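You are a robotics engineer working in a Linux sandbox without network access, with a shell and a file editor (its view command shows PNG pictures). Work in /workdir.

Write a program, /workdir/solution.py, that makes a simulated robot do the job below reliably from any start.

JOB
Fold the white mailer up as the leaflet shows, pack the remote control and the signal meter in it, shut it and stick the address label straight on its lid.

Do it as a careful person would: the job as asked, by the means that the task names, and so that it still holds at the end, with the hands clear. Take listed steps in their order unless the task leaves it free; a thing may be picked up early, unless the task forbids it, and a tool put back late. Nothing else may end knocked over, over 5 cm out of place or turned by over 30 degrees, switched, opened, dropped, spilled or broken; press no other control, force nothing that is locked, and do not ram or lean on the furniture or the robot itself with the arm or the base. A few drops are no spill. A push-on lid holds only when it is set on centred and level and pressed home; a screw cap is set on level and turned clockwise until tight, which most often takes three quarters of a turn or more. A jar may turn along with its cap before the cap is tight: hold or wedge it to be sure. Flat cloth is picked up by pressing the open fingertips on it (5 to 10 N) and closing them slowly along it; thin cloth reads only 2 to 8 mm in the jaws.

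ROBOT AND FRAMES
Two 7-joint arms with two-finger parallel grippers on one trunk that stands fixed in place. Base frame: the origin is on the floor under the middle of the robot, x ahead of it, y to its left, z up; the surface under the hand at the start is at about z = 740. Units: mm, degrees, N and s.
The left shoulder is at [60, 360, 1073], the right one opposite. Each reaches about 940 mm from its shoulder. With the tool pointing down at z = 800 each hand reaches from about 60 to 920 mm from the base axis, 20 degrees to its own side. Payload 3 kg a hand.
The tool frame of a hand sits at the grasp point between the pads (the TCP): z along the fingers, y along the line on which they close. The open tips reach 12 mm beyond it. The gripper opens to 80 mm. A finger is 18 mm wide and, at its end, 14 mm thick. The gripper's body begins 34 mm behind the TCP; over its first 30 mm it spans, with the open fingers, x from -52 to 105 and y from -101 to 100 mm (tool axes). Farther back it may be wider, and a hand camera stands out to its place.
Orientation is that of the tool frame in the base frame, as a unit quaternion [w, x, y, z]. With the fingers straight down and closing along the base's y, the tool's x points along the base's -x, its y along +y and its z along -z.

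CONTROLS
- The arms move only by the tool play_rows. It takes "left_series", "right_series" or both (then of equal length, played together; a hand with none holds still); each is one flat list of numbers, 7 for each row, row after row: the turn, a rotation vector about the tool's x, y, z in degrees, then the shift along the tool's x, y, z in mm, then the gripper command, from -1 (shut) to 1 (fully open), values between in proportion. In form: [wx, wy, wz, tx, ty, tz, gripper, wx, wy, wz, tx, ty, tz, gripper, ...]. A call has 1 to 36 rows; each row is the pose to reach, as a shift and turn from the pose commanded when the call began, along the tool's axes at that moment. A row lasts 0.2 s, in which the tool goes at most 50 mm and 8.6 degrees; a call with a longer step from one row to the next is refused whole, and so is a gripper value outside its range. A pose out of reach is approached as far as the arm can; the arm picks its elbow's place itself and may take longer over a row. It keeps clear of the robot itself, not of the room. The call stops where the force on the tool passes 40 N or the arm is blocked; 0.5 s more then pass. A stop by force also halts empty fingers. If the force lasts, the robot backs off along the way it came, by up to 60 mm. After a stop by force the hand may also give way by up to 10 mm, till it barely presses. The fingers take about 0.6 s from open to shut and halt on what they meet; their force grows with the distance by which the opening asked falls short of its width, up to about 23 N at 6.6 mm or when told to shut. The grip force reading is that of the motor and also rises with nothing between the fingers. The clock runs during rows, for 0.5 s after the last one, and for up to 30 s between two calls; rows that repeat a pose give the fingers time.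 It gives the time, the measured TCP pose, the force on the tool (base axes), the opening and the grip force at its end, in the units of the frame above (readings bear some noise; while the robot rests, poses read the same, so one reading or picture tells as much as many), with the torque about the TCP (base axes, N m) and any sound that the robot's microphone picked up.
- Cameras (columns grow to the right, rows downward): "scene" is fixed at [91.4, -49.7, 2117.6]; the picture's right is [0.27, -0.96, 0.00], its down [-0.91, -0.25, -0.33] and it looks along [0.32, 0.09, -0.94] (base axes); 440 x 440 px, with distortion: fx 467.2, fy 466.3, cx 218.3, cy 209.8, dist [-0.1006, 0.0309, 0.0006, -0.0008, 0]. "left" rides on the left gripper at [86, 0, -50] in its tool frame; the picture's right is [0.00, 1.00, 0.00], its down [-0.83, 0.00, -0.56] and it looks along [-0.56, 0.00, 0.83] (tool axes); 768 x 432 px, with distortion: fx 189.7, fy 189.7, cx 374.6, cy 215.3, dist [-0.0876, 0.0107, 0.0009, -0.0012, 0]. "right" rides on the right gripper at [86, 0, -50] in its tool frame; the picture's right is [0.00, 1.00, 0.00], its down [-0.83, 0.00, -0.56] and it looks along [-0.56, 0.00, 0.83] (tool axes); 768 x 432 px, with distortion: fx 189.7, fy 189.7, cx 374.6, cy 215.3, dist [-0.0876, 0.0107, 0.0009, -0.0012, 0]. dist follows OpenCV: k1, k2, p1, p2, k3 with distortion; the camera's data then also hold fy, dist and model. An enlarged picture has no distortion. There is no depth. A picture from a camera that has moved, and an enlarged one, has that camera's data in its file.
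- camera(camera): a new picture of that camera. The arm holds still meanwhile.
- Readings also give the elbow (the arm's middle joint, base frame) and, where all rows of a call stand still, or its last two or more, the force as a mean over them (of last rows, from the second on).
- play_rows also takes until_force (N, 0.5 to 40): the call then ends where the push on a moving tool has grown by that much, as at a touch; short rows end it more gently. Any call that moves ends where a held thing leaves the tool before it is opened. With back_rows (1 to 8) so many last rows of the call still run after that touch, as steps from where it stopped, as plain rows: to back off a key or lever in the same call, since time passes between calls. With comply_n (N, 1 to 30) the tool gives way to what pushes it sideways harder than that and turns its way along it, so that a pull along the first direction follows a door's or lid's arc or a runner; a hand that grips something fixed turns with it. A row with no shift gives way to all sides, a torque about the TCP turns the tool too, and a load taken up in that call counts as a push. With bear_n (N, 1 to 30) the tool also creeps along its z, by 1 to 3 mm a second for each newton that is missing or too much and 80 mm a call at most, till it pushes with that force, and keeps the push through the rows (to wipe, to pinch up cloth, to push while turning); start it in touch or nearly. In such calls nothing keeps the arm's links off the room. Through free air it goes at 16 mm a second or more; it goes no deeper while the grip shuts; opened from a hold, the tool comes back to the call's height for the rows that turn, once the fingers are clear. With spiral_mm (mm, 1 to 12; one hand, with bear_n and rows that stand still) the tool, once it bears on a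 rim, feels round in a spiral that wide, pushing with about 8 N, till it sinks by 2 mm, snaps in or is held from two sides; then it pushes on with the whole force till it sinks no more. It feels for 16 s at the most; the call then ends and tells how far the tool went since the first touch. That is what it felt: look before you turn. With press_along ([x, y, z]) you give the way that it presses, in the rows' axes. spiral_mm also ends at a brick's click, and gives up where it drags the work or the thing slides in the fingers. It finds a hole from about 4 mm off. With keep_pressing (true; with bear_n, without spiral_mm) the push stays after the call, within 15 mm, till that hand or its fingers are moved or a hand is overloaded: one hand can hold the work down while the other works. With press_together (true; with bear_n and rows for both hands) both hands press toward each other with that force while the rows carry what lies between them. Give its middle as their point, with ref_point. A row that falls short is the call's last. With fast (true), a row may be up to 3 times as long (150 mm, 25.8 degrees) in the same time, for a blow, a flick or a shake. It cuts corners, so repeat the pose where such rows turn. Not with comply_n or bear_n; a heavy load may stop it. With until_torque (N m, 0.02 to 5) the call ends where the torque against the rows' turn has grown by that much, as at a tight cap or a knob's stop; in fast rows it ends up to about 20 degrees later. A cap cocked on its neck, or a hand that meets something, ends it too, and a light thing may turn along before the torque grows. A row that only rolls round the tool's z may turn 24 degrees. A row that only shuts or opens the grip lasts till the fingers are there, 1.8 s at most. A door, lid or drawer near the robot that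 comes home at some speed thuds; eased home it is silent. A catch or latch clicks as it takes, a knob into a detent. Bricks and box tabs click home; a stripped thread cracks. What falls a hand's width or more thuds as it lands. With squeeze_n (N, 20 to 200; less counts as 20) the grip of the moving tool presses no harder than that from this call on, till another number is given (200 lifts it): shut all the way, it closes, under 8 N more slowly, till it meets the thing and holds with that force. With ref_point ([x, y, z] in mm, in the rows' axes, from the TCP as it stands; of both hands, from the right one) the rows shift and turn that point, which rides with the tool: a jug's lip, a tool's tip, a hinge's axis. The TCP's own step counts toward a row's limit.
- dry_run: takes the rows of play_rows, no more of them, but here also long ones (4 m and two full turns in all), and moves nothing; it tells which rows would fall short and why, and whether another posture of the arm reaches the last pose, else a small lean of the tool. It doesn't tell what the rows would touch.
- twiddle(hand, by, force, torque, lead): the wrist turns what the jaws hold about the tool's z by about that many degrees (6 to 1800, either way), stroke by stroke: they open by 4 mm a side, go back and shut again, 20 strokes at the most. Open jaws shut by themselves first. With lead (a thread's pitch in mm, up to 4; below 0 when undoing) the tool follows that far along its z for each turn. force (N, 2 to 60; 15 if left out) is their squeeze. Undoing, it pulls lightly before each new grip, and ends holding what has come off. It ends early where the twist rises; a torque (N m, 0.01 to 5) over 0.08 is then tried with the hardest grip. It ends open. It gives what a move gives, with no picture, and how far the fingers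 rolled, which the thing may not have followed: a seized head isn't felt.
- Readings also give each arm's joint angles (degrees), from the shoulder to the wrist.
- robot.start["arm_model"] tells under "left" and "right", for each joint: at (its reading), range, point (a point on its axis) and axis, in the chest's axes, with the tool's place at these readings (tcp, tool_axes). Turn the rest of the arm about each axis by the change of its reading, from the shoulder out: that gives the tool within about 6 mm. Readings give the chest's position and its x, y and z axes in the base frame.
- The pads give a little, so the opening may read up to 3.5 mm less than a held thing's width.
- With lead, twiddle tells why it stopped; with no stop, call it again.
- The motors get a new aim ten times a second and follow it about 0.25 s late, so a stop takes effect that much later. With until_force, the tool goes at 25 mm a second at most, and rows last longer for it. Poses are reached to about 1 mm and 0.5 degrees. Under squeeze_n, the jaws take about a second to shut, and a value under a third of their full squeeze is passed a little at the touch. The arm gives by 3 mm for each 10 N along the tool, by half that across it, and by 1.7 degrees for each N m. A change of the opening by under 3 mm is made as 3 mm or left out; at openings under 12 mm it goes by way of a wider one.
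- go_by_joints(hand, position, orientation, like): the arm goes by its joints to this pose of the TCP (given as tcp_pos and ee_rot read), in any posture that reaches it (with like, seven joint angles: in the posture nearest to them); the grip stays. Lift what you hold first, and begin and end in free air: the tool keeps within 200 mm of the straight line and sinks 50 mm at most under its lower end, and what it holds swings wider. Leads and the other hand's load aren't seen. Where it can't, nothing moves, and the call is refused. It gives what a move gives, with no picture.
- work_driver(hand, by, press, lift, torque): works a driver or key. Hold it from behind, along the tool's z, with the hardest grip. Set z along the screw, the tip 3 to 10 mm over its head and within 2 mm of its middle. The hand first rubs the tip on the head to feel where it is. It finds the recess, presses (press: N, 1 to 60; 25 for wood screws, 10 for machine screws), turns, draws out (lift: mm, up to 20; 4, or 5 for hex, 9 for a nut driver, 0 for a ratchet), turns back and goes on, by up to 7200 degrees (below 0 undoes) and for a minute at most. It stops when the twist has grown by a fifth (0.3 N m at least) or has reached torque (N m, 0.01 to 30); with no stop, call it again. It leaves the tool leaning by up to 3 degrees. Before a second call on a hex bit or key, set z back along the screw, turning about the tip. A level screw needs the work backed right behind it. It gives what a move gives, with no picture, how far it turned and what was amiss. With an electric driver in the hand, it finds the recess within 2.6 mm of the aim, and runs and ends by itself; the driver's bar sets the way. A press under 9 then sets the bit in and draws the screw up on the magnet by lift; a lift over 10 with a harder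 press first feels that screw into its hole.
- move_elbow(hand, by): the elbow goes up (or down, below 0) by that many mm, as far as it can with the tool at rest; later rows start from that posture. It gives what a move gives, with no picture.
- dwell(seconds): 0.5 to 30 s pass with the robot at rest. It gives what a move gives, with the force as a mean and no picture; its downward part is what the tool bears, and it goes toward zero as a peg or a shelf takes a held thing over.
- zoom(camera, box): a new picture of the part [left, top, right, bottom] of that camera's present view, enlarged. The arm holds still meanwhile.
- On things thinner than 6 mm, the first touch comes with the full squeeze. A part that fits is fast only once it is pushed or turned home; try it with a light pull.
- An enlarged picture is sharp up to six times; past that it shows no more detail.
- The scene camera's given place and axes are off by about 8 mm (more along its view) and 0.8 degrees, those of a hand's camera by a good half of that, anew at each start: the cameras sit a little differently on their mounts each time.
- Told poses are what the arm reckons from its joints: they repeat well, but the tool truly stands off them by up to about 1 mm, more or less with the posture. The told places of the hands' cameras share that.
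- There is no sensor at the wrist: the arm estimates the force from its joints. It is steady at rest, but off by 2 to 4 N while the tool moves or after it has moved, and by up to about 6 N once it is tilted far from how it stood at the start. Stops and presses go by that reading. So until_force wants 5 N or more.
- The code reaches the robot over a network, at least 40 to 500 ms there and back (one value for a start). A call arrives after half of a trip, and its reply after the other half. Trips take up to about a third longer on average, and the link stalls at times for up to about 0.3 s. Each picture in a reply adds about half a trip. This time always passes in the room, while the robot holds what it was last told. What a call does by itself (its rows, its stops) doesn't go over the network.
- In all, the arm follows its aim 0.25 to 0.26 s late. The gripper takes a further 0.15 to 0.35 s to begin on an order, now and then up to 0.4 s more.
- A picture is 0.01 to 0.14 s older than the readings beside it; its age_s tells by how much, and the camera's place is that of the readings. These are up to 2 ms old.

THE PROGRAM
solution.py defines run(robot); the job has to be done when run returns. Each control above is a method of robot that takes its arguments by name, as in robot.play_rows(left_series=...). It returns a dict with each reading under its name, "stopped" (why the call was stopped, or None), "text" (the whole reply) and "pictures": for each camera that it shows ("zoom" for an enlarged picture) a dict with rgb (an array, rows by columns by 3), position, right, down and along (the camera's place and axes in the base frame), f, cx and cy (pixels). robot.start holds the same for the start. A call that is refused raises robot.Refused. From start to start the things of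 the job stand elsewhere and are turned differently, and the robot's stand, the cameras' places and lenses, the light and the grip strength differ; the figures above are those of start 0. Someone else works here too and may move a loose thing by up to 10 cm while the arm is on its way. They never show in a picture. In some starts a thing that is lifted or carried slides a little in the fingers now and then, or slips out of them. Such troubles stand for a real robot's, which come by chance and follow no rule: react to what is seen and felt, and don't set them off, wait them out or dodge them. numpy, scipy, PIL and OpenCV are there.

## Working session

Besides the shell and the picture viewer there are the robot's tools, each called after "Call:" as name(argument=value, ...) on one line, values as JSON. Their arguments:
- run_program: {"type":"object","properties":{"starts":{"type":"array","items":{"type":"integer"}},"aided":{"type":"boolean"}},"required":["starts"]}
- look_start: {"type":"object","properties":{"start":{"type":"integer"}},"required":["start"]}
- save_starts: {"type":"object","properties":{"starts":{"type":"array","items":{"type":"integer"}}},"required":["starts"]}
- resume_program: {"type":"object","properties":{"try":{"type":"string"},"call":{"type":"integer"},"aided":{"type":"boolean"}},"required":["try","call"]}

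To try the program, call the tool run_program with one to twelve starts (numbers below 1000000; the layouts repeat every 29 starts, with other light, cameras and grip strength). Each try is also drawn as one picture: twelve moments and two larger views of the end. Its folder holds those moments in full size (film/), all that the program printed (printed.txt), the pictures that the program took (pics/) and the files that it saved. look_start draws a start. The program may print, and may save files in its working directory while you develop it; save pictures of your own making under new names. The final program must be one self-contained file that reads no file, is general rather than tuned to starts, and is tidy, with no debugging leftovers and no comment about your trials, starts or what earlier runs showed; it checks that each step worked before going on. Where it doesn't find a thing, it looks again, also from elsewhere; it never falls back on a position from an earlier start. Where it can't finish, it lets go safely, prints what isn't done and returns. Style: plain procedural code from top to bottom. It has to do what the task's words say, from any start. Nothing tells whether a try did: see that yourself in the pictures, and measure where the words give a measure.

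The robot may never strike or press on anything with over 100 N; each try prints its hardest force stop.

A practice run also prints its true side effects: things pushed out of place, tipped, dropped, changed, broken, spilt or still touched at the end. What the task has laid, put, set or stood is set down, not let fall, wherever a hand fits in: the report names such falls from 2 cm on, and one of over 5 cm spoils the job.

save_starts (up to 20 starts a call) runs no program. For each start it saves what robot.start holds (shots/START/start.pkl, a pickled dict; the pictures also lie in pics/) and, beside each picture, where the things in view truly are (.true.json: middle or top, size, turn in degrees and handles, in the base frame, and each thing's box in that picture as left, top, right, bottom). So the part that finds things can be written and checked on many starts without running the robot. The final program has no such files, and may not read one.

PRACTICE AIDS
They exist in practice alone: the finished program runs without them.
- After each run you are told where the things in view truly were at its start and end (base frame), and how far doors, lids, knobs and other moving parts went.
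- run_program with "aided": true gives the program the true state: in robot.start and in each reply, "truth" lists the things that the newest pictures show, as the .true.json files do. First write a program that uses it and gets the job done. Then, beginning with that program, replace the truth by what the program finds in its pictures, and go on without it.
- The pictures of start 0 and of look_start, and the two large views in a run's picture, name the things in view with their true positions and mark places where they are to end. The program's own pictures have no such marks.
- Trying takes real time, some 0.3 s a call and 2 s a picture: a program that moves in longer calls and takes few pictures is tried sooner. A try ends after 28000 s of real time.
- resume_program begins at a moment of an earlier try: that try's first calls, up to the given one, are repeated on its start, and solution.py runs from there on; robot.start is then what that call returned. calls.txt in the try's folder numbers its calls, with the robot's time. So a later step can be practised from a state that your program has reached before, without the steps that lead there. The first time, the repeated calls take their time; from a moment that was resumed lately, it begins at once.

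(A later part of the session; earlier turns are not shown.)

Call:
run_program(starts=[16,17,18,19,21,24,27,4], aided=true)

```text
start 16: the program ran to its end; ended at 1228 s after 554 calls; force stops 3, the hardest at 46 N; side effects: none; picture: runs/102_start16/film.png
truly, at the start (base frame, mm): white mailer middle [436.0, -111.0, 741.0], turned -92.0 degrees; remote control middle [578.0, 228.0, 748.0], turned 97.0 degrees; white mailer inside top [440.0, -111.0, 743.0], turned -92.0 degrees; signal meter middle [643.0, 380.0, 748.0], turned -121.0 degrees; address label middle [692.0, -338.0, 815.0], turned -89.0 degrees; white mailer right lid wing middle [592.0, -223.0, 741.0], turned to 0.0 degrees (shut 90.0, open 0.0); white mailer right back ear middle [511.0, -229.0, 741.0], turned to 0.0 degrees (shut 90.0, open 0.0); label feeder middle [733.0, -337.0, 777.0], turned -89.0 degrees; white mailer right inner wall middle [429.0, -301.0, 741.0], turned to 0.0 degrees (shut 90.0, open 0.0); white mailer right wall top middle [430.0, -269.0, 741.0], turned to -0.0 degrees (shut 90.0, open 0.0); white mailer right outer wall middle [431.0, -236.0, 741.0], turned to -0.0 degrees (shut 90.0, open 0.0); white mailer lid middle [596.0, -117.0, 741.0], turned to -0.0 degrees (shut 90.0, open 0.0); white mailer back wall middle [517.0, -114.0, 741.0], turned to -0.0 degrees (shut 90.0, open 0.0); white mailer tuck flap middle [672.0, -120.0, 741.0], turned to -0.0 degrees (shut 90.0, open 0.0); white mailer right front ear middle [352.0, -223.0, 741.0], turned to -0.0 degrees (shut 90.0, open 0.0); white mailer front wall middle [355.0, -108.0, 741.0], turned to -0.0 degrees (shut 90.0, open 0.0)
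truly, at the end (base frame, mm): white mailer inside top [463.0, 11.0, 743.0], turned 0.0 degrees; signal meter middle [466.0, 11.0, 767.0], turned -1.0 degrees; address label middle [485.0, 7.0, 800.0], turned 0.0 degrees; white mailer lid middle [463.0, 8.0, 798.0], turned to 91.5 degrees (shut 90.0, open 0.0); white mailer back wall middle [463.0, 58.0, 771.0], turned to 91.1 degrees (shut 90.0, open 0.0); white mailer right wall top middle [556.0, 7.0, 800.0], turned to 90.9 degrees (shut 90.0, open 0.0); white mailer front wall middle [463.0, -44.0, 771.0], turned to 89.3 degrees (shut 90.0, open 0.0); white mailer tuck flap middle [463.0, -41.0, 770.0], turned to 88.1 degrees (shut 90.0, open 0.0); white mailer right lid wing middle [548.0, 9.0, 777.0], turned to 89.3 degrees (shut 90.0, open 0.0); white mailer right inner wall middle [552.0, 7.0, 772.0], turned to 88.4 degrees (shut 90.0, open 0.0); white mailer left wall top middle [370.0, 7.0, 800.0], turned to 92.2 degrees (shut 90.0, open 0.0); white mailer right outer wall middle [559.0, 7.0, 771.0], turned to 89.5 degrees (shut 90.0, open 0.0); white mailer left front ear middle [370.0, -22.0, 770.0], turned to 89.4 degrees (shut 90.0, open 0.0); white mailer left lid wing middle [378.0, 9.0, 777.0], turned to 89.4 degrees (shut 90.0, open 0.0); white mailer left inner wall middle [374.0, 7.0, 772.0], turned to 87.1 degrees (shut 90.0, open 0.0); white mailer left outer wall middle [367.0, 7.0, 771.0], turned to 89.5 degrees (shut 90.0, open 0.0)
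truly, parts that move: white mailer right lid wing turns from 90 (shut) to 0 (open) degrees: 0 at the start, 0 to 153.1 on the way, 89.3 at the end; white mailer right back ear turns from 90 (shut) to 0 (open) degrees: 0 at the start, -41.4 to 148 on the way, 89.5 at the end; white mailer right inner wall turns from 90 (shut) to 0 (open) degrees: 0 at the start, 0 to 111.6 on the way, 88.4 at the end; white mailer right wall top turns from 90 (shut) to 0 (open) degrees: -0 at the start, -0.4 to 91.8 on the way, 90.9 at the end; white mailer right outer wall turns from 90 (shut) to 0 (open) degrees: -0 at the start, -0.6 to 90.5 on the way, 89.5 at the end; white mailer lid turns from 90 (shut) to 0 (open) degrees: -0 at the start, -140 to 91.5 on the way, 91.5 at the end; white mailer back wall turns from 90 (shut) to 0 (open) degrees: -0 at the start, -0 to 150.1 on the way, 91.1 at the end; white mailer tuck flap turns from 90 (shut) to 0 (open) degrees: -0 at the start, -0 to 113.9 on the way, 88.1 at the end
Trouble: a move was stopped: stopped in row 1 (left hand): the force on the tool passed its limit at 40 N (the readings are from after the stop); the commanded pose is now the measured one
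Trouble: a move was stopped: stopped in row 12 (left hand): the force on the tool passed its limit at 45 N (the readings are from after the stop); the commanded pose is now the measured one
Trouble: the meter slipped out of the fingers
The mailer is folded, packed, shut and labelled.
step 14 calls 554 t 1226.7

start 17: the program ran to its end; ended at 1013 s after 520 calls; force stops 2, the hardest at 49 N; side effects: none; picture: runs/102_start17/film.png
truly, at the start (base frame, mm): white mailer middle [493.0, 10.0, 741.0], turned -48.0 degrees; remote control middle [548.0, 282.0, 748.0], turned 178.0 degrees; white mailer inside top [495.0, 12.0, 743.0], turned -48.0 degrees; signal meter middle [491.0, 427.0, 748.0], turned 17.0 degrees; address label middle [665.0, -408.0, 815.0], turned -82.0 degrees; white mailer left lid wing middle [540.0, 196.0, 741.0], turned to 0.0 degrees (shut 90.0, open 0.0); white mailer tuck flap middle [667.0, 169.0, 741.0], turned to -0.0 degrees (shut 90.0, open 0.0); white mailer right front ear middle [511.0, -129.0, 741.0], turned to -0.0 degrees (shut 90.0, open 0.0); white mailer lid middle [611.0, 118.0, 741.0], turned to -0.0 degrees (shut 90.0, open 0.0); white mailer right inner wall middle [620.0, -131.0, 741.0], turned to -0.0 degrees (shut 90.0, open 0.0); white mailer right wall top middle [599.0, -108.0, 741.0], turned to -0.0 degrees (shut 90.0, open 0.0); white mailer right outer wall middle [577.0, -83.0, 741.0], turned to -0.0 degrees (shut 90.0, open 0.0); white mailer left back ear middle [474.0, 148.0, 741.0], turned to 0.0 degrees (shut 90.0, open 0.0); white mailer back wall middle [553.0, 64.0, 741.0], turned to -0.0 degrees (shut 90.0, open 0.0); white mailer front wall middle [433.0, -45.0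, 741.0], turned to 0.0 degrees (shut 90.0, open 0.0); white mailer right back ear middle [629.0, -22.0, 741.0], turned to 0.0 degrees (shut 90.0, open 0.0)
truly, at the end (base frame, mm): signal meter middle [469.0, 8.0, 767.0], turned 179.0 degrees; address label middle [489.0, 4.0, 800.0], turned 0.0 degrees; white mailer lid middle [466.0, 5.0, 798.0], turned to 91.5 degrees (shut 90.0, open 0.0); white mailer back wall middle [467.0, 55.0, 771.0], turned to 91.1 degrees (shut 90.0, open 0.0); white mailer front wall middle [465.0, -48.0, 771.0], turned to 89.3 degrees (shut 90.0, open 0.0); white mailer right wall top middle [559.0, 3.0, 801.0], turned to 89.5 degrees (shut 90.0, open 0.0); white mailer tuck flap middle [465.0, -45.0, 770.0], turned to 88.1 degrees (shut 90.0, open 0.0); white mailer right front ear middle [558.0, -26.0, 770.0], turned to 89.4 degrees (shut 90.0, open 0.0); white mailer right lid wing middle [551.0, 4.0, 777.0], turned to 89.4 degrees (shut 90.0, open 0.0); white mailer right inner wall middle [555.0, 3.0, 772.0], turned to 89.8 degrees (shut 90.0, open 0.0); white mailer left wall top middle [373.0, 5.0, 800.0], turned to 91.4 degrees (shut 90.0, open 0.0); white mailer right outer wall middle [562.0, 3.0, 771.0], turned to 89.5 degrees (shut 90.0, open 0.0); white mailer left front ear middle [373.0, -24.0, 770.0], turned to 89.4 degrees (shut 90.0, open 0.0); white mailer left lid wing middle [382.0, 7.0, 777.0], turned to 89.9 degrees (shut 90.0, open 0.0); white mailer left inner wall middle [377.0, 5.0, 772.0], turned to 87.9 degrees (shut 90.0, open 0.0); white mailer left outer wall middle [370.0, 5.0, 771.0], turned to 89.5 degrees (shut 90.0, open 0.0)
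truly, parts that move: white mailer left lid wing turns from 90 (shut) to 0 (open) degrees: 0 at the start, 0 to 152.2 on the way, 89.9 at the end; white mailer tuck flap turns from 90 (shut) to 0 (open) degrees: -0 at the start, -0 to 112.5 on the way, 88.1 at the end; white mailer right front ear turns from 90 (shut) to 0 (open) degrees: -0 at the start, -32.4 to 144.4 on the way, 89.4 at the end; white mailer lid turns from 90 (shut) to 0 (open) degrees: -0 at the start, -140 to 91.5 on the way, 91.5 at the end; white mailer right inner wall turns from 90 (shut) to 0 (open) degrees: -0 at the start, -0 to 116.4 on the way, 89.8 at the end; white mailer right wall top turns from 90 (shut) to 0 (open) degrees: -0 at the start, -0.4 to 90.8 on the way, 89.5 at the end; white mailer right outer wall turns from 90 (shut) to 0 (open) degrees: -0 at the start, -0.8 to 90.5 on the way, 89.5 at the end; white mailer left back ear turns from 90 (shut) to 0 (open) degrees: 0 at the start, -37.1 to 148.2 on the way, 89.5 at the end
Trouble: a move was stopped: stopped in row 11 (left hand): the force on the tool passed its limit at 49 N (the readings are from after the stop); the commanded pose is now the measured one
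The mailer is folded, packed, shut and labelled.
step 14 calls 520 t 1012.3

start 18: the program ran to its end; ended at 1314 s after 570 calls; force stops 6, the hardest at 50 N; side effects: none; picture: runs/102_start18/film.png
truly, at the start (base frame, mm): white mailer middle [377.0, 101.0, 741.0], turned -94.0 degrees; remote control middle [432.0, 408.0, 748.0], turned 112.0 degrees; white mailer inside top [381.0, 100.0, 743.0], turned -94.0 degrees; signal meter middle [566.0, 459.0, 748.0], turned 159.0 degrees; address label middle [545.0, -353.0, 815.0], turned -91.0 degrees; white mailer right lid wing middle [531.0, -15.0, 741.0], turned to 0.0 degrees (shut 90.0, open 0.0); white mailer lid middle [538.0, 90.0, 741.0], turned to -0.0 degrees (shut 90.0, open 0.0); white mailer tuck flap middle [613.0, 86.0, 741.0], turned to -0.0 degrees (shut 90.0, open 0.0); white mailer right back ear middle [450.0, -19.0, 741.0], turned to 0.0 degrees (shut 90.0, open 0.0); white mailer back wall middle [458.0, 95.0, 741.0], turned to -0.0 degrees (shut 90.0, open 0.0); leaflet middle [789.0, 89.0, 873.0], turned -84.0 degrees; white mailer right outer wall middle [370.0, -25.0, 741.0], turned to -0.0 degrees (shut 90.0, open 0.0); white mailer left inner wall middle [389.0, 290.0, 741.0], turned to -0.0 degrees (shut 90.0, open 0.0); white mailer right wall top middle [367.0, -57.0, 741.0], turned to -0.0 degrees (shut 90.0, open 0.0); white mailer left lid wing middle [544.0, 196.0, 741.0], turned to 0.0 degrees (shut 90.0, open 0.0); white mailer right inner wall middle [365.0, -89.0, 741.0], turned to -0.0 degrees (shut 90.0, open 0.0)
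truly, at the end (base frame, mm): white mailer middle [454.0, 12.0, 741.0], turned 0.0 degrees; white mailer inside top [454.0, 16.0, 743.0], turned 0.0 degrees; signal meter middle [452.0, 12.0, 767.0], turned -180.0 degrees; address label middle [475.0, 12.0, 800.0], turned 0.0 degrees; white mailer lid middle [454.0, 12.0, 798.0], turned to 91.5 degrees (shut 90.0, open 0.0); white mailer back wall middle [454.0, 62.0, 771.0], turned to 91.1 degrees (shut 90.0, open 0.0); white mailer front wall middle [454.0, -40.0, 771.0], turned to 89.3 degrees (shut 90.0, open 0.0); white mailer right wall top middle [546.0, 11.0, 800.0], turned to 92.8 degrees (shut 90.0, open 0.0); white mailer tuck flap middle [454.0, -37.0, 770.0], turned to 88.1 degrees (shut 90.0, open 0.0); white mailer right back ear middle [546.0, 40.0, 769.0], turned to 89.5 degrees (shut 90.0, open 0.0); white mailer right lid wing middle [538.0, 12.0, 777.0], turned to 89.5 degrees (shut 90.0, open 0.0); white mailer right inner wall middle [543.0, 11.0, 772.0], turned to 86.5 degrees (shut 90.0, open 0.0); white mailer left wall top middle [361.0, 12.0, 800.0], turned to 93.2 degrees (shut 90.0, open 0.0); white mailer right outer wall middle [550.0, 11.0, 771.0], turned to 89.5 degrees (shut 90.0, open 0.0); white mailer left front ear middle [361.0, -17.0, 770.0], turned to 89.4 degrees (shut 90.0, open 0.0); white mailer left lid wing middle [369.0, 13.0, 777.0], turned to 90.6 degrees (shut 90.0, open 0.0)
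truly, parts that move: white mailer right lid wing turns from 90 (shut) to 0 (open) degrees: 0 at the start, 0 to 152.1 on the way, 89.5 at the end; white mailer lid turns from 90 (shut) to 0 (open) degrees: -0 at the start, -140 to 91.5 on the way, 91.5 at the end; white mailer tuck flap turns from 90 (shut) to 0 (open) degrees: -0 at the start, -0 to 114 on the way, 88.1 at the end; white mailer right back ear turns from 90 (shut) to 0 (open) degrees: 0 at the start, -51.2 to 147.8 on the way, 89.5 at the end; white mailer back wall turns from 90 (shut) to 0 (open) degrees: -0 at the start, -0 to 153.2 on the way, 91.1 at the end; white mailer right outer wall turns from 90 (shut) to 0 (open) degrees: -0 at the start, -0 to 90.5 on the way, 89.5 at the end; white mailer left inner wall turns from 90 (shut) to 0 (open) degrees: -0 at the start, -0 to 110 on the way, 86.1 at the end; white mailer right wall top turns from 90 (shut) to 0 (open) degrees: -0 at the start, -0.4 to 93.9 on the way, 92.8 at the end
Trouble: a move was stopped: stopped in row 11 (right hand): the force on the tool passed its limit at 42 N (the readings are from after the stop); the commanded pose is now the measured one
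Trouble: a move was stopped: stopped in row 12 (right hand): the force on the tool passed its limit at 45 N (the readings are from after the stop); the commanded pose is now the measured one
Trouble: a move was stopped: stopped in row 10 (left hand): the force on the tool passed its limit at 43 N (the readings are from after the stop); the commanded pose is now the measured one
The mailer is folded, packed, shut and labelled.
step 14 calls 570 t 1312.2

start 19: the program ran to its end; ended at 1183 s after 601 calls; force stops 3, the hardest at 48 N; side effects: none; picture: runs/102_start19/film.png
truly, at the start (base frame, mm): white mailer middle [450.0, -75.0, 741.0], turned -77.0 degrees; remote control middle [504.0, 194.0, 748.0], turned 137.0 degrees; white mailer inside top [454.0, -74.0, 743.0], turned -77.0 degrees; signal meter middle [346.0, 265.0, 748.0], turned 107.0 degrees; address label middle [542.0, -364.0, 815.0], turned -119.0 degrees; label feeder middle [578.0, -384.0, 777.0], turned -119.0 degrees; white mailer left inner wall middle [409.0, 111.0, 741.0], turned to -0.0 degrees (shut 90.0, open 0.0); white mailer right inner wall middle [492.0, -261.0, 741.0], turned to -0.0 degrees (shut 90.0, open 0.0); white mailer right wall top middle [485.0, -229.0, 741.0], turned to -0.0 degrees (shut 90.0, open 0.0); white mailer left wall top middle [416.0, 80.0, 741.0], turned to -0.0 degrees (shut 90.0, open 0.0); white mailer left back ear middle [503.0, 55.0, 741.0], turned to 0.0 degrees (shut 90.0, open 0.0); white mailer right outer wall middle [478.0, -197.0, 741.0], turned to -0.0 degrees (shut 90.0, open 0.0); white mailer right back ear middle [553.0, -170.0, 741.0], turned to 0.0 degrees (shut 90.0, open 0.0); white mailer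 left lid wing middle [584.0, 64.0, 741.0], turned to 0.0 degrees (shut 90.0, open 0.0); white mailer left outer wall middle [423.0, 48.0, 741.0], turned to -0.0 degrees (shut 90.0, open 0.0); white mailer right front ear middle [398.0, -204.0, 741.0], turned to -0.0 degrees (shut 90.0, open 0.0)
truly, at the end (base frame, mm): signal meter middle [445.0, 7.0, 767.0], turned -179.0 degrees; address label middle [468.0, 7.0, 800.0], turned 1.0 degrees; white mailer lid middle [447.0, 6.0, 798.0], turned to 91.5 degrees (shut 90.0, open 0.0); white mailer back wall middle [447.0, 56.0, 771.0], turned to 91.1 degrees (shut 90.0, open 0.0); white mailer right wall top middle [540.0, 6.0, 801.0], turned to 89.6 degrees (shut 90.0, open 0.0); white mailer front wall middle [448.0, -46.0, 771.0], turned to 89.3 degrees (shut 90.0, open 0.0); white mailer tuck flap middle [448.0, -43.0, 770.0], turned to 88.1 degrees (shut 90.0, open 0.0); white mailer right lid wing middle [532.0, 7.0, 777.0], turned to 90.2 degrees (shut 90.0, open 0.0); white mailer right inner wall middle [536.0, 6.0, 772.0], turned to 89.7 degrees (shut 90.0, open 0.0); white mailer right outer wall middle [543.0, 6.0, 771.0], turned to 89.5 degrees (shut 90.0, open 0.0); white mailer left wall top middle [355.0, 5.0, 800.0], turned to 92.9 degrees (shut 90.0, open 0.0); white mailer left front ear middle [355.0, -24.0, 770.0], turned to 89.4 degrees (shut 90.0, open 0.0); white mailer left lid wing middle [363.0, 6.0, 777.0], turned to 89.8 degrees (shut 90.0, open 0.0); white mailer left inner wall middle [358.0, 5.0, 771.0], turned to 86.4 degrees (shut 90.0, open 0.0); white mailer left outer wall middle [351.0, 5.0, 771.0], turned to 89.5 degrees (shut 90.0, open 0.0); label feeder middle [578.0, -384.0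, 777.0], turned -119.0 degrees
truly, parts that move: white mailer left inner wall turns from 90 (shut) to 0 (open) degrees: -0 at the start, -0 to 110 on the way, 86.4 at the end; white mailer right inner wall turns from 90 (shut) to 0 (open) degrees: -0 at the start, -0 to 111.4 on the way, 89.7 at the end; white mailer right wall top turns from 90 (shut) to 0 (open) degrees: -0 at the start, -0.5 to 91.1 on the way, 89.6 at the end; white mailer left wall top turns from 90 (shut) to 0 (open) degrees: -0 at the start, -0.4 to 98.4 on the way, 92.9 at the end; white mailer left back ear turns from 90 (shut) to 0 (open) degrees: 0 at the start, -47 to 147.9 on the way, 89.5 at the end; white mailer right outer wall turns from 90 (shut) to 0 (open) degrees: -0 at the start, -0.2 to 90.5 on the way, 89.5 at the end; white mailer right back ear turns from 90 (shut) to 0 (open) degrees: 0 at the start, -46.5 to 147.5 on the way, 89.5 at the end; white mailer left lid wing turns from 90 (shut) to 0 (open) degrees: 0 at the start, 0 to 152.2 on the way, 89.8 at the end
Trouble: a move was stopped: stopped in row 11 (left hand): the force on the tool passed its limit at 48 N (the readings are from after the stop); the commanded pose is now the measured one
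Trouble: a move was stopped: stopped in row 4 (left hand): the force on the tool passed its limit at 46 N (the readings are from after the stop); the commanded pose is now the measured one
The mailer is folded, packed, shut and labelled.
step 14 calls 601 t 1182.8

start 21: the program ran to its end; ended at 1037 s after 529 calls; force stops 1, the hardest at 48 N; side effects: none; picture: runs/102_start21/film.png
truly, at the start (base frame, mm): white mailer middle [556.0, 108.0, 741.0], turned 166.0 degrees; remote control middle [488.0, 390.0, 748.0], turned -57.0 degrees; white mailer inside top [555.0, 104.0, 743.0], turned 166.0 degrees; signal meter middle [770.0, 356.0, 748.0], turned 7.0 degrees; address label middle [523.0, -337.0, 815.0], turned -114.0 degrees; white mailer right front ear middle [463.0, 213.0, 741.0], turned to -0.0 degrees (shut 90.0, open 0.0); white mailer left lid wing middle [620.0, -73.0, 741.0], turned to 0.0 degrees (shut 90.0, open 0.0); label feeder middle [561.0, -354.0, 777.0], turned -114.0 degrees; white mailer front wall middle [575.0, 186.0, 741.0], turned to 0.0 degrees (shut 90.0, open 0.0); white mailer tuck flap middle [499.0, -121.0, 741.0], turned to -0.0 degrees (shut 90.0, open 0.0); white mailer left back ear middle [648.0, 3.0, 741.0], turned to 0.0 degrees (shut 90.0, open 0.0); white mailer lid middle [517.0, -48.0, 741.0], turned to -0.0 degrees (shut 90.0, open 0.0); white mailer right outer wall middle [434.0, 138.0, 741.0], turned to -0.0 degrees (shut 90.0, open 0.0); white mailer right wall top middle [402.0, 146.0, 741.0], turned to -0.0 degrees (shut 90.0, open 0.0); white mailer right inner wall middle [371.0, 154.0, 741.0], turned to -0.0 degrees (shut 90.0, open 0.0); white mailer back wall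 middle [536.0, 29.0, 741.0], turned to -0.0 degrees (shut 90.0, open 0.0)
truly, at the end (base frame, mm): signal meter middle [463.0, 17.0, 767.0], turned 178.0 degrees; address label middle [487.0, 12.0, 800.0], turned -1.0 degrees; white mailer lid middle [464.0, 12.0, 798.0], turned to 91.5 degrees (shut 90.0, open 0.0); white mailer back wall middle [465.0, 63.0, 771.0], turned to 91.1 degrees (shut 90.0, open 0.0); white mailer front wall middle [464.0, -40.0, 771.0], turned to 89.3 degrees (shut 90.0, open 0.0); white mailer right wall top middle [557.0, 10.0, 800.0], turned to 91.9 degrees (shut 90.0, open 0.0); white mailer tuck flap middle [464.0, -37.0, 770.0], turned to 88.1 degrees (shut 90.0, open 0.0); white mailer right lid wing middle [549.0, 12.0, 777.0], turned to 89.8 degrees (shut 90.0, open 0.0); white mailer right inner wall middle [553.0, 11.0, 772.0], turned to 87.4 degrees (shut 90.0, open 0.0); white mailer left wall top middle [372.0, 13.0, 800.0], turned to 92.0 degrees (shut 90.0, open 0.0); white mailer right outer wall middle [560.0, 10.0, 771.0], turned to 89.5 degrees (shut 90.0, open 0.0); white mailer left lid wing middle [380.0, 14.0, 777.0], turned to 90.2 degrees (shut 90.0, open 0.0); white mailer left front ear middle [371.0, -16.0, 770.0], turned to 89.4 degrees (shut 90.0, open 0.0); white mailer left inner wall middle [376.0, 13.0, 772.0], turned to 87.3 degrees (shut 90.0, open 0.0); white mailer left outer wall middle [368.0, 13.0, 771.0], turned to 89.5 degrees (shut 90.0, open 0.0); label feeder middle [561.0, -354.0, 777.0], turned -114.0 degrees
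truly, parts that move: white mailer right front ear turns from 90 (shut) to 0 (open) degrees: -0 at the start, -30.3 to 144.4 on the way, 89.4 at the end; white mailer left lid wing turns from 90 (shut) to 0 (open) degrees: 0 at the start, 0 to 152.9 on the way, 90.2 at the end; white mailer front wall turns from 90 (shut) to 0 (open) degrees: 0 at the start, 0 to 149.2 on the way, 89.3 at the end; white mailer tuck flap turns from 90 (shut) to 0 (open) degrees: -0 at the start, -0 to 112.6 on the way, 88.1 at the end; white mailer left back ear turns from 90 (shut) to 0 (open) degrees: 0 at the start, -36 to 147.3 on the way, 89.5 at the end; white mailer lid turns from 90 (shut) to 0 (open) degrees: -0 at the start, -140 to 91.5 on the way, 91.5 at the end; white mailer right outer wall turns from 90 (shut) to 0 (open) degrees: -0 at the start, -0.3 to 90.5 on the way, 89.5 at the end; white mailer right wall top turns from 90 (shut) to 0 (open) degrees: -0 at the start, -0.4 to 93.1 on the way, 91.9 at the end
The mailer is folded, packed, shut and labelled.
step 14 calls 529 t 1036.1

start 24: the program ran to its end; ended at 920 s after 443 calls; force stops 2, the hardest at 48 N; side effects: none; picture: runs/102_start24/film.png
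truly, at the start (base frame, mm): white mailer middle [572.0, 155.0, 741.0], turned 136.0 degrees; remote control middle [555.0, 496.0, 748.0], turned 103.0 degrees; white mailer inside top [569.0, 152.0, 743.0], turned 136.0 degrees; signal meter middle [739.0, 428.0, 748.0], turned -125.0 degrees; address label middle [533.0, -291.0, 815.0], turned -53.0 degrees; white mailer tuck flap middle [406.0, -14.0, 741.0], turned to -0.0 degrees (shut 90.0, open 0.0); white mailer lid middle [459.0, 40.0, 741.0], turned to -0.0 degrees (shut 90.0, open 0.0); white mailer left lid wing middle [535.0, -34.0, 741.0], turned to 0.0 degrees (shut 90.0, open 0.0); white mailer right lid wing middle [383.0, 115.0, 741.0], turned to 0.0 degrees (shut 90.0, open 0.0); white mailer back wall middle [515.0, 97.0, 741.0], turned to -0.0 degrees (shut 90.0, open 0.0); white mailer right front ear middle [545.0, 292.0, 741.0], turned to -0.0 degrees (shut 90.0, open 0.0); white mailer right inner wall middle [436.0, 288.0, 741.0], turned to -0.0 degrees (shut 90.0, open 0.0); white mailer right wall top middle [459.0, 266.0, 741.0], turned to -0.0 degrees (shut 90.0, open 0.0); white mailer left back ear middle [598.0, 18.0, 741.0], turned to 0.0 degrees (shut 90.0, open 0.0); white mailer right outer wall middle [482.0, 243.0, 741.0], turned to -0.0 degrees (shut 90.0, open 0.0); white mailer right back ear middle [434.0, 179.0, 741.0], turned to 0.0 degrees (shut 90.0, open 0.0)
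truly, at the end (base frame, mm): white mailer middle [429.0, 116.0, 741.0], turned -93.0 degrees; remote control middle [555.0, 496.0, 748.0], turned 103.0 degrees; white mailer inside top [433.0, 116.0, 743.0], turned -93.0 degrees; signal meter middle [739.0, 428.0, 748.0], turned -125.0 degrees; address label middle [533.0, -291.0, 815.0], turned -53.0 degrees; white mailer right lid wing middle [533.0, 26.0, 825.0], turned to 90.0 degrees (shut 90.0, open 0.0); white mailer tuck flap middle [597.0, 107.0, 831.0], turned to 65.9 degrees (shut 90.0, open 0.0); white mailer left lid wing middle [542.0, 195.0, 825.0], turned to 89.6 degrees (shut 90.0, open 0.0); white mailer lid middle [539.0, 110.0, 803.0], turned to -78.4 degrees (shut 90.0, open 0.0); white mailer right inner wall middle [423.0, 6.0, 810.0], turned to 66.3 degrees (shut 90.0, open 0.0); white mailer right wall top middle [422.0, -17.0, 791.0], turned to 28.2 degrees (shut 90.0, open 0.0); white mailer right back ear middle [457.0, 21.0, 772.0], turned to 88.6 degrees (shut 90.0, open 0.0); white mailer back wall middle [485.0, 113.0, 771.0], turned to 82.4 degrees (shut 90.0, open 0.0); white mailer left back ear middle [468.0, 207.0, 772.0], turned to 88.0 degrees (shut 90.0, open 0.0); white mailer right outer wall middle [423.0, 2.0, 765.0], turned to 51.3 degrees (shut 90.0, open 0.0); white mailer right front ear middle [395.0, 24.0, 770.0], turned to 85.6 degrees (shut 90.0, open 0.0)
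truly, parts that move: white mailer tuck flap turns from 90 (shut) to 0 (open) degrees: -0 at the start, -0 to 113.6 on the way, 65.9 at the end; white mailer lid turns from 90 (shut) to 0 (open) degrees: -0 at the start, -140 to -0 on the way, -78.4 at the end; white mailer left lid wing turns from 90 (shut) to 0 (open) degrees: 0 at the start, 0 to 152.6 on the way, 89.6 at the end; white mailer right lid wing turns from 90 (shut) to 0 (open) degrees: 0 at the start, 0 to 152.3 on the way, 90 at the end; white mailer back wall turns from 90 (shut) to 0 (open) degrees: -0 at the start, -0 to 151.6 on the way, 82.4 at the end; white mailer right front ear turns from 90 (shut) to 0 (open) degrees: -0 at the start, -31.3 to 143.9 on the way, 85.6 at the end; white mailer right inner wall turns from 90 (shut) to 0 (open) degrees: -0 at the start, -0 to 111.9 on the way, 66.3 at the end; white mailer right wall top turns from 90 (shut) to 0 (open) degrees: -0 at the start, -0.4 to 84.4 on the way, 28.2 at the end
Trouble: the left hand fell short of its aim
Trouble: a move was stopped: stopped in row 13 (right hand): the force on the tool passed its limit at 48 N (the readings are from after the stop); the commanded pose is now the measured one
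Trouble: the right hand fell short of its aim
Trouble: rolling a side wall failed
Not done: folding the mailer, packing it, shutting it, labelling it
step 7 calls 443 t 919.4

start 27: the program ran to its end; ended at 613 s after 320 calls; force stops 0; side effects: none; picture: runs/102_start27/film.png
truly, at the start (base frame, mm): white mailer middle [530.0, 48.0, 741.0], turned 120.0 degrees; remote control middle [557.0, 291.0, 748.0], turned 170.0 degrees; white mailer inside top [526.0, 46.0, 743.0], turned 120.0 degrees; signal meter middle [607.0, 410.0, 748.0], turned -75.0 degrees; address label middle [679.0, -301.0, 815.0], turned -77.0 degrees; label feeder middle [719.0, -292.0, 777.0], turned -77.0 degrees; white mailer left inner wall middle [625.0, -116.0, 741.0], turned to -0.0 degrees (shut 90.0, open 0.0); white mailer left wall top middle [609.0, -89.0, 741.0], turned to -0.0 degrees (shut 90.0, open 0.0); white mailer left outer wall middle [593.0, -60.0, 741.0], turned to -0.0 degrees (shut 90.0, open 0.0); white mailer left back ear middle [518.0, -91.0, 741.0], turned to 0.0 degrees (shut 90.0, open 0.0); white mailer left front ear middle [656.0, -11.0, 741.0], turned to -0.0 degrees (shut 90.0, open 0.0); white mailer right front ear middle [541.0, 188.0, 741.0], turned to -0.0 degrees (shut 90.0, open 0.0); white mailer right inner wall middle [434.0, 213.0, 741.0], turned to -0.0 degrees (shut 90.0, open 0.0); leaflet middle [863.0, 22.0, 873.0], turned -88.0 degrees; white mailer right wall top middle [450.0, 185.0, 741.0], turned to -0.0 degrees (shut 90.0, open 0.0); white mailer left lid wing middle [444.0, -124.0, 741.0], turned to 0.0 degrees (shut 90.0, open 0.0)
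truly, at the end (base frame, mm): white mailer middle [443.0, 26.0, 742.0], turned -89.0 degrees; remote control middle [557.0, 291.0, 748.0], turned 170.0 degrees; white mailer inside top [447.0, 26.0, 743.0], turned -89.0 degrees; signal meter middle [607.0, 410.0, 748.0], turned -75.0 degrees; address label middle [679.0, -301.0, 815.0], turned -77.0 degrees; white mailer left lid wing middle [557.0, 112.0, 819.0], turned to 90.4 degrees (shut 90.0, open 0.0); white mailer right lid wing middle [559.0, -57.0, 819.0], turned to 89.4 degrees (shut 90.0, open 0.0); white mailer left back ear middle [506.0, 140.0, 767.0], turned to -19.4 degrees (shut 90.0, open 0.0); white mailer right back ear middle [480.0, -67.0, 774.0], turned to 88.1 degrees (shut 90.0, open 0.0); white mailer tuck flap middle [619.0, 28.0, 820.0], turned to 64.6 degrees (shut 90.0, open 0.0); white mailer lid middle [557.0, 28.0, 798.0], turned to -78.5 degrees (shut 90.0, open 0.0); white mailer right front ear middle [413.0, -69.0, 771.0], turned to 85.7 degrees (shut 90.0, open 0.0); white mailer back wall middle [501.0, 27.0, 770.0], turned to 77.2 degrees (shut 90.0, open 0.0); white mailer right outer wall middle [445.0, -100.0, 742.0], turned to 0.6 degrees (shut 90.0, open 0.0); white mailer right wall top middle [445.0, -132.0, 742.0], turned to -0.0 degrees (shut 90.0, open 0.0); white mailer left outer wall middle [441.0, 151.0, 742.0], turned to 0.0 degrees (shut 90.0, open 0.0)
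truly, parts that move: white mailer left inner wall turns from 90 (shut) to 0 (open) degrees: -0 at the start, -0 to 0.4 on the way, 0.2 at the end; white mailer left wall top turns from 90 (shut) to 0 (open) degrees: -0 at the start, -0.4 to -0 on the way, -0.2 at the end; white mailer left outer wall turns from 90 (shut) to 0 (open) degrees: -0 at the start, -0.1 to 0.1 on the way, 0 at the end; white mailer left back ear turns from 90 (shut) to 0 (open) degrees: 0 at the start, -39.1 to 2.3 on the way, -19.4 at the end; white mailer left front ear turns from 90 (shut) to 0 (open) degrees: -0 at the start, -38.7 to -0 on the way, -16.9 at the end; white mailer right front ear turns from 90 (shut) to 0 (open) degrees: -0 at the start, -38.7 to 144 on the way, 85.7 at the end; white mailer right inner wall turns from 90 (shut) to 0 (open) degrees: -0 at the start, -0 to -0 on the way, -0 at the end; white mailer right wall top turns from 90 (shut) to 0 (open) degrees: -0 at the start, -0 to -0 on the way, -0 at the end
Trouble: the card was not between the fingers
Trouble: the card was not between the fingers
Trouble: the card was not between the fingers
Trouble: folding the ears in failed
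Not done: folding the mailer, packing it, shutting it, labelling it
step 5 calls 320 t 612.1

start 4: the program ran to its end; ended at 1170 s after 550 calls; force stops 3, the hardest at 47 N; side effects: none; picture: runs/102_start4/film.png
truly, at the start (base frame, mm): white mailer middle [472.0, -112.0, 741.0], turned -117.0 degrees; remote control middle [515.0, 335.0, 748.0], turned 50.0 degrees; white mailer inside top [476.0, -114.0, 743.0], turned -117.0 degrees; signal meter middle [653.0, 264.0, 748.0], turned -165.0 degrees; address label middle [686.0, -390.0, 815.0], turned -91.0 degrees; white mailer right back ear middle [492.0, -250.0, 741.0], turned to 0.0 degrees (shut 90.0, open 0.0); white mailer right outer wall middle [416.0, -224.0, 741.0], turned to -0.0 degrees (shut 90.0, open 0.0); white mailer back wall middle [545.0, -148.0, 741.0], turned to -0.0 degrees (shut 90.0, open 0.0); white mailer right lid wing middle [568.0, -279.0, 741.0], turned to 0.0 degrees (shut 90.0, open 0.0); white mailer right wall top middle [401.0, -253.0, 741.0], turned to -0.0 degrees (shut 90.0, open 0.0); white mailer lid middle [616.0, -184.0, 741.0], turned to -0.0 degrees (shut 90.0, open 0.0); white mailer right inner wall middle [386.0, -282.0, 741.0], turned to -0.0 degrees (shut 90.0, open 0.0); white mailer right front ear middle [349.0, -179.0, 741.0], turned to -0.0 degrees (shut 90.0, open 0.0); white mailer left inner wall middle [558.0, 58.0, 741.0], turned to -0.0 degrees (shut 90.0, open 0.0); white mailer front wall middle [400.0, -76.0, 741.0], turned to 0.0 degrees (shut 90.0, open 0.0); white mailer left wall top middle [544.0, 29.0, 741.0], turned to -0.0 degrees (shut 90.0, open 0.0)
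truly, at the end (base frame, mm): signal meter middle [445.0, 9.0, 767.0], turned -2.0 degrees; address label middle [469.0, 5.0, 800.0], turned 1.0 degrees; white mailer lid middle [446.0, 4.0, 798.0], turned to 91.5 degrees (shut 90.0, open 0.0); white mailer back wall middle [446.0, 55.0, 771.0], turned to 91.1 degrees (shut 90.0, open 0.0); white mailer right wall top middle [539.0, 4.0, 800.0], turned to 91.6 degrees (shut 90.0, open 0.0); white mailer front wall middle [446.0, -48.0, 771.0], turned to 89.3 degrees (shut 90.0, open 0.0); white mailer tuck flap middle [446.0, -45.0, 770.0], turned to 88.0 degrees (shut 90.0, open 0.0); white mailer right lid wing middle [531.0, 5.0, 777.0], turned to 90.0 degrees (shut 90.0, open 0.0); white mailer right inner wall middle [535.0, 4.0, 772.0], turned to 87.7 degrees (shut 90.0, open 0.0); white mailer right outer wall middle [542.0, 4.0, 771.0], turned to 89.5 degrees (shut 90.0, open 0.0); white mailer left wall top middle [353.0, 3.0, 800.0], turned to 92.8 degrees (shut 90.0, open 0.0); white mailer left front ear middle [354.0, -26.0, 770.0], turned to 89.4 degrees (shut 90.0, open 0.0); white mailer left lid wing middle [362.0, 5.0, 777.0], turned to 90.1 degrees (shut 90.0, open 0.0); white mailer left inner wall middle [357.0, 3.0, 771.0], turned to 86.5 degrees (shut 90.0, open 0.0); white mailer left outer wall middle [350.0, 3.0, 771.0], turned to 89.5 degrees (shut 90.0, open 0.0); leaflet middle [861.0, -58.0, 873.0], turned -91.0 degrees
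truly, parts that move: white mailer right back ear turns from 90 (shut) to 0 (open) degrees: 0 at the start, -41.4 to 147.6 on the way, 89.5 at the end; white mailer right outer wall turns from 90 (shut) to 0 (open) degrees: -0 at the start, -0 to 90.5 on the way, 89.5 at the end; white mailer back wall turns from 90 (shut) to 0 (open) degrees: -0 at the start, -0 to 150.1 on the way, 91.1 at the end; white mailer right lid wing turns from 90 (shut) to 0 (open) degrees: 0 at the start, 0 to 152.3 on the way, 90 at the end; white mailer right wall top turns from 90 (shut) to 0 (open) degrees: -0 at the start, -0.4 to 92.9 on the way, 91.6 at the end; white mailer lid turns from 90 (shut) to 0 (open) degrees: -0 at the start, -140 to 91.5 on the way, 91.5 at the end; white mailer right inner wall turns from 90 (shut) to 0 (open) degrees: -0 at the start, -0 to 113.4 on the way, 87.7 at the end; white mailer right front ear turns from 90 (shut) to 0 (open) degrees: -0 at the start, -35.1 to 144 on the way, 89.4 at the end
Trouble: a move was stopped: stopped in row 26 (right hand): the force on the tool passed its limit at 40 N (the readings are from after the stop); the commanded pose is now the measured one
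Trouble: a move was stopped: stopped in row 11 (left hand): the force on the tool passed its limit at 47 N (the readings are from after the stop); the commanded pose is now the measured one
The mailer is folded, packed, shut and labelled.
step 14 calls 550 t 1168.3
```

```bash
cd /workdir && for d in runs/102*; do echo -n "$(basename $d): "; grep "STOP.*limit at\|STOP.*blocked" $d/log.txt | sed "s/^.\([0-9]*\) .*play \([a-z_]*:[0-9]*\).*STOP.*(\(l\|r\).*limit at \([0-9]*\) N.*/\1 \2 \3\4;/" | cut -c1-60 | tr '\n' ' '; echo; done; dev/L 102_start17 "step 8" "step 9" 230 | sed 's/q\[[^]]*\]//g; s/share.*age 0)//' | cut -c1-170 | grep -v "feel_\|edge_on\|TROUBLE" | sed -n 6,22p
```

```text
102_start16: 149 pinch_card:1090 l40; 322 persist:176 l46; 323 persist:178 l45; 
102_start17: 308 persist:176 l44; 309 persist:178 l49; 
102_start18: 275 persist:176 r46; 276 persist:178 r42; 294 persist:176 r42; 295 persist:178 r45; 358 persist:176 l50; 359 persist:178 l43; 
102_start19: 392 persist:176 l48; 393 persist:178 l48; 420 seat_tab:1379 l46; 
102_start21: 336 persist:176 l48; 
102_start24: 414 persist:176 r44; 415 persist:178 r48; 
102_start27: 
102_start4: 27 slide_blank:1079 r40; 338 persist:176 l44; 339 persist:178 l47; 
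[300] pry_up:1182 | l [-207.6 -29.4 43.8] F[-10.9 -0.6 7.5] w0.0  lt=10 li=38 box@[5.2 -1.8 2]-0
[301] pry_up:1185 | l [-236 -29.9 2.5] F[-1.2 -1.1 2.2] w0.0  lt=-0 li=14 box@[2.2 -1.7 2]-0
[302] curl_side:1323 | l [-179.3 -29.9 81.1] F[-3.8 -0.4 -0.3] w11.7  lo=28 lt=14 li=40
[303] curl_side:1326 | l [-70.5 -29.4 83.9] F[-0.5 -1.2 7] w11.7  lfe=90 lbe=90 lo=90 lt=12 li=44
[304] curl_side:1332 | l [-62.8 -29.7 69.4] F[-2.5 -0 -0.5] w12.0  lo=85 lt=62 li=28
[305] curl_side:1333 | l [-92 -30.1 70.4] F[0.8 -0.5 1] w69.9  lfe=88 lbe=88 lo=71 lt=69 li=33
[306] persist:176 | l [-89 -23 57.8] F[1.2 -4.9 9.7] w58.2  lo=69 lt=58 li=59 box@[2.2 0.3 2]-0
[307] persist:176 | l [-81.1 -15 59.3] F[-5.9 -10.2 19.5] w36.9  lo=82 lt=66 li=44 box@[5.3 3.2 2]-2
[308] persist:176 | l [-82.1 -11.2 59.7] F[-1.5 -1.5 3] w34.2  STOP row 5 (left hand): passed its limit at 44 N lt=68
[309] persist:178 | l [-82.8 -8.3 59.5] F[-1.8 -3.1 5] w31.5  STOP row 11 (left hand): passed its limit at 49 N box@[6.3 5.2 2]-2
[310] lift_off:228 | l [-83.2 -8.6 187.3] F[-1 -1.3 -0.1] w31.2  lt=43 li=30
[311] recover:1787 | r [66.2 -49 38.3] F[1.4 -1.8 0] w27.0  
[312] lift_off:228 | r [65.7 -50.6 188.5] F[1.1 0.2 -0.9] w27.0  lfe=85 lo=49
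[317] == look cpu 0.4 [448.2 14.1 -90.6]  front=91 back=90 lid=-82/-81 tuck=67/65 lw=93/90 lfe=90 lbe=90/88 lo=50 lt=34/43 li=41/30 rw=92/90 rfe=90 rbe=90/89 ro=90/90 rt=
[321] roll_side:1346 | r [63.8 -52.8 75.1] F[0.6 0.4 0.7] w35.7  
[322] roll_side:1347 | r [63.2 -52.4 38.2] F[1.3 -2 0.2] w35.7  
[323] pinch_card:1090 | r [63.9 -53.1 38.4] F[-0.6 -0.7 1.2] w3.0  
```

```bash
cd /workdir && dev/L 102_start27 "step 4" "END" 260 | sed 's/share.*age 0)//' | cut -c1-170 | grep -v "TROUBLE\|recover\|lift_off\|bear\|hold_down\|edge_on" | sed 's/F\[[^]]*\]//; s/q\[[^]]*\]//' | sed -n 8,48p
```

```text
[200] == look cpu 0.4 [445.3 23.7 -89.9]  front=92 tuck=69/65 lw=93/90 lfe=-17 rw=92/89 rfe=-16
[204] raise_back_wall:1258 | l [-149.7 -14.4 43.3]  w79.9  
[210] raise_back_wall:1260 | r [84.2 135.9 62.3]  w35.5  
[211] raise_back_wall:1261 | r [84.4 135.6 5.4]  w35.5  
[212] pinch_card:1090 | r [84.1 135.8 5.9]  w3.0  
[213] raise_back_wall:1263 | r [86.3 27.6 50.1]  w3.0  back=139 lid=-126 lbe=-7 rw=78 rbe=-7 box@[0.7 -2.3 1]-0
[218] dwel raise_back_wall:1266 | l [-47.1 -15.5 6.6]  w79.9  | r [85.9 23.1 39.5] F[5.1 -1.6 19.8] w3.0 q[24 25 11 144 4 -4 2
[219] raise_back_wall:1267 | r [84.8 76.2 68.7]  w3.0  back=89 lid=-80 lbe=-19 rw=90 rbe=-19
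[220] raise_back_wall:1268 | r [139.4 89.8 179.7]  w30.0  back=82
[222] raise_back_wall:1270 | l [-48 -18.6 132.9]  w79.9  
[229] == look cpu 0.5 [444.1 23.7 -90]  front=85 back=81/82 lid=-79/-80 tuck=69/65 lw=93/90 lfe=-17 lbe=0/-19 rw=92/90 rfe=-17 rbe=-0/-19
[229] #### step 5 folding the ears in
[238] fold_ears:1292 | r [130 50.5 70]  w79.9  
[239] fold_ears:1293 | r [130.1 50.2 30.7]  w79.9  
[240] pinch_card:1090 | r [129.8 49.8 31.6]  w2.6  rbe=4
[241] fold_ears:1295 | r [60.8 32.3 32.2]  w2.2  back=88 rbe=146 box@[-0.3 0.9 1]-0
[245] dwel fold_ears:1297 | l [-179.9 0.3 3]  w64.0  | r [59.4 38.6 34.3] F[6.9 -7.3 10.3] w6.7 q[93 45 -50 124 38 37 86] 
[246] fold_ears:1298 | r [92.9 15 110.6]  w30.3  rbe=88
[247] fold_ears:1292 | r [130.2 -45.1 70]  w79.9  
[248] fold_ears:1293 | r [129.9 -45.5 31.5]  w79.9  
[249] pinch_card:1090 | r [129.1 -44.9 31.1]  w3.0  front=89 rfe=11
[250] fold_ears:1295 | r [63.3 -31 32.9]  w4.4  front=85 rfe=140 box@[-0.3 -1.1 2]-0
[254] dwel fold_ears:1297 | l [-179.8 0.1 3]  w64.0  | r [60.6 -37.3 34.4] F[8.5 6.6 10.3] w8.1 q[62 23 -16 140 18 19 -38] rfe=144
[255] fold_ears:1298 | r [92.7 -16 110.5]  w30.0  front=87 rfe=86
[263] == look cpu 0.4 [443.1 24.6 -90]  front=90 back=81/82 lid=-79/-80 tuck=68/65 lw=93/90 lfe=-17 lbe=1/-19 rw=92/89 rfe=18/86 rbe=90/88
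[272] fold_ears:1292 | r [128.6 -40.4 70.1]  w79.9  
[273] fold_ears:1293 | r [128.2 -40.1 31.4]  w79.9  
[274] pinch_card:1090 | r [128.9 -39.9 31.5]  w0.0  
[282] == look cpu 0.4 [442.8 25.2 -90]  front=90 back=81/82 lid=-79/-80 tuck=68/65 lw=93/90 lfe=-17 lbe=1/-19 rw=92/89 rfe=30/86 rbe=90/88
[291] fold_ears:1292 | r [125.6 -32.9 70.7]  w79.9  
[292] fold_ears:1293 | r [125.4 -32.8 30.6]  w79.9  front=86 box@[0.2 2.2 2]1
[293] pinch_card:1090 | r [125.6 -33.5 31.3]  w0.0  
[301] == look cpu 0.5 [444 25.7 -89.3]  front=88 back=77/77 lid=-78/-78 tuck=68/65 lw=93/90 lfe=-17 lbe=0/-19 rw=92/89 rfe=21/86 rbe=90/88
[310] fold_ears:1292 | r [127.9 -38.4 70.4]  w79.5  
[311] fold_ears:1293 | r [128 -38.6 30.8]  w79.5  
[312] pinch_card:1090 | r [127.9 -38.6 31.2]  w0.0  
[320] == look cpu 0.5 [443.5 26.1 -89.3]  front=88 back=77/77 lid=-78/-78 tuck=68/65 lw=93/90 lfe=-17 lbe=-0/-19 rw=92/89 rfe=27/86 rbe=90/88
[320] END cpu 29.147904367
```

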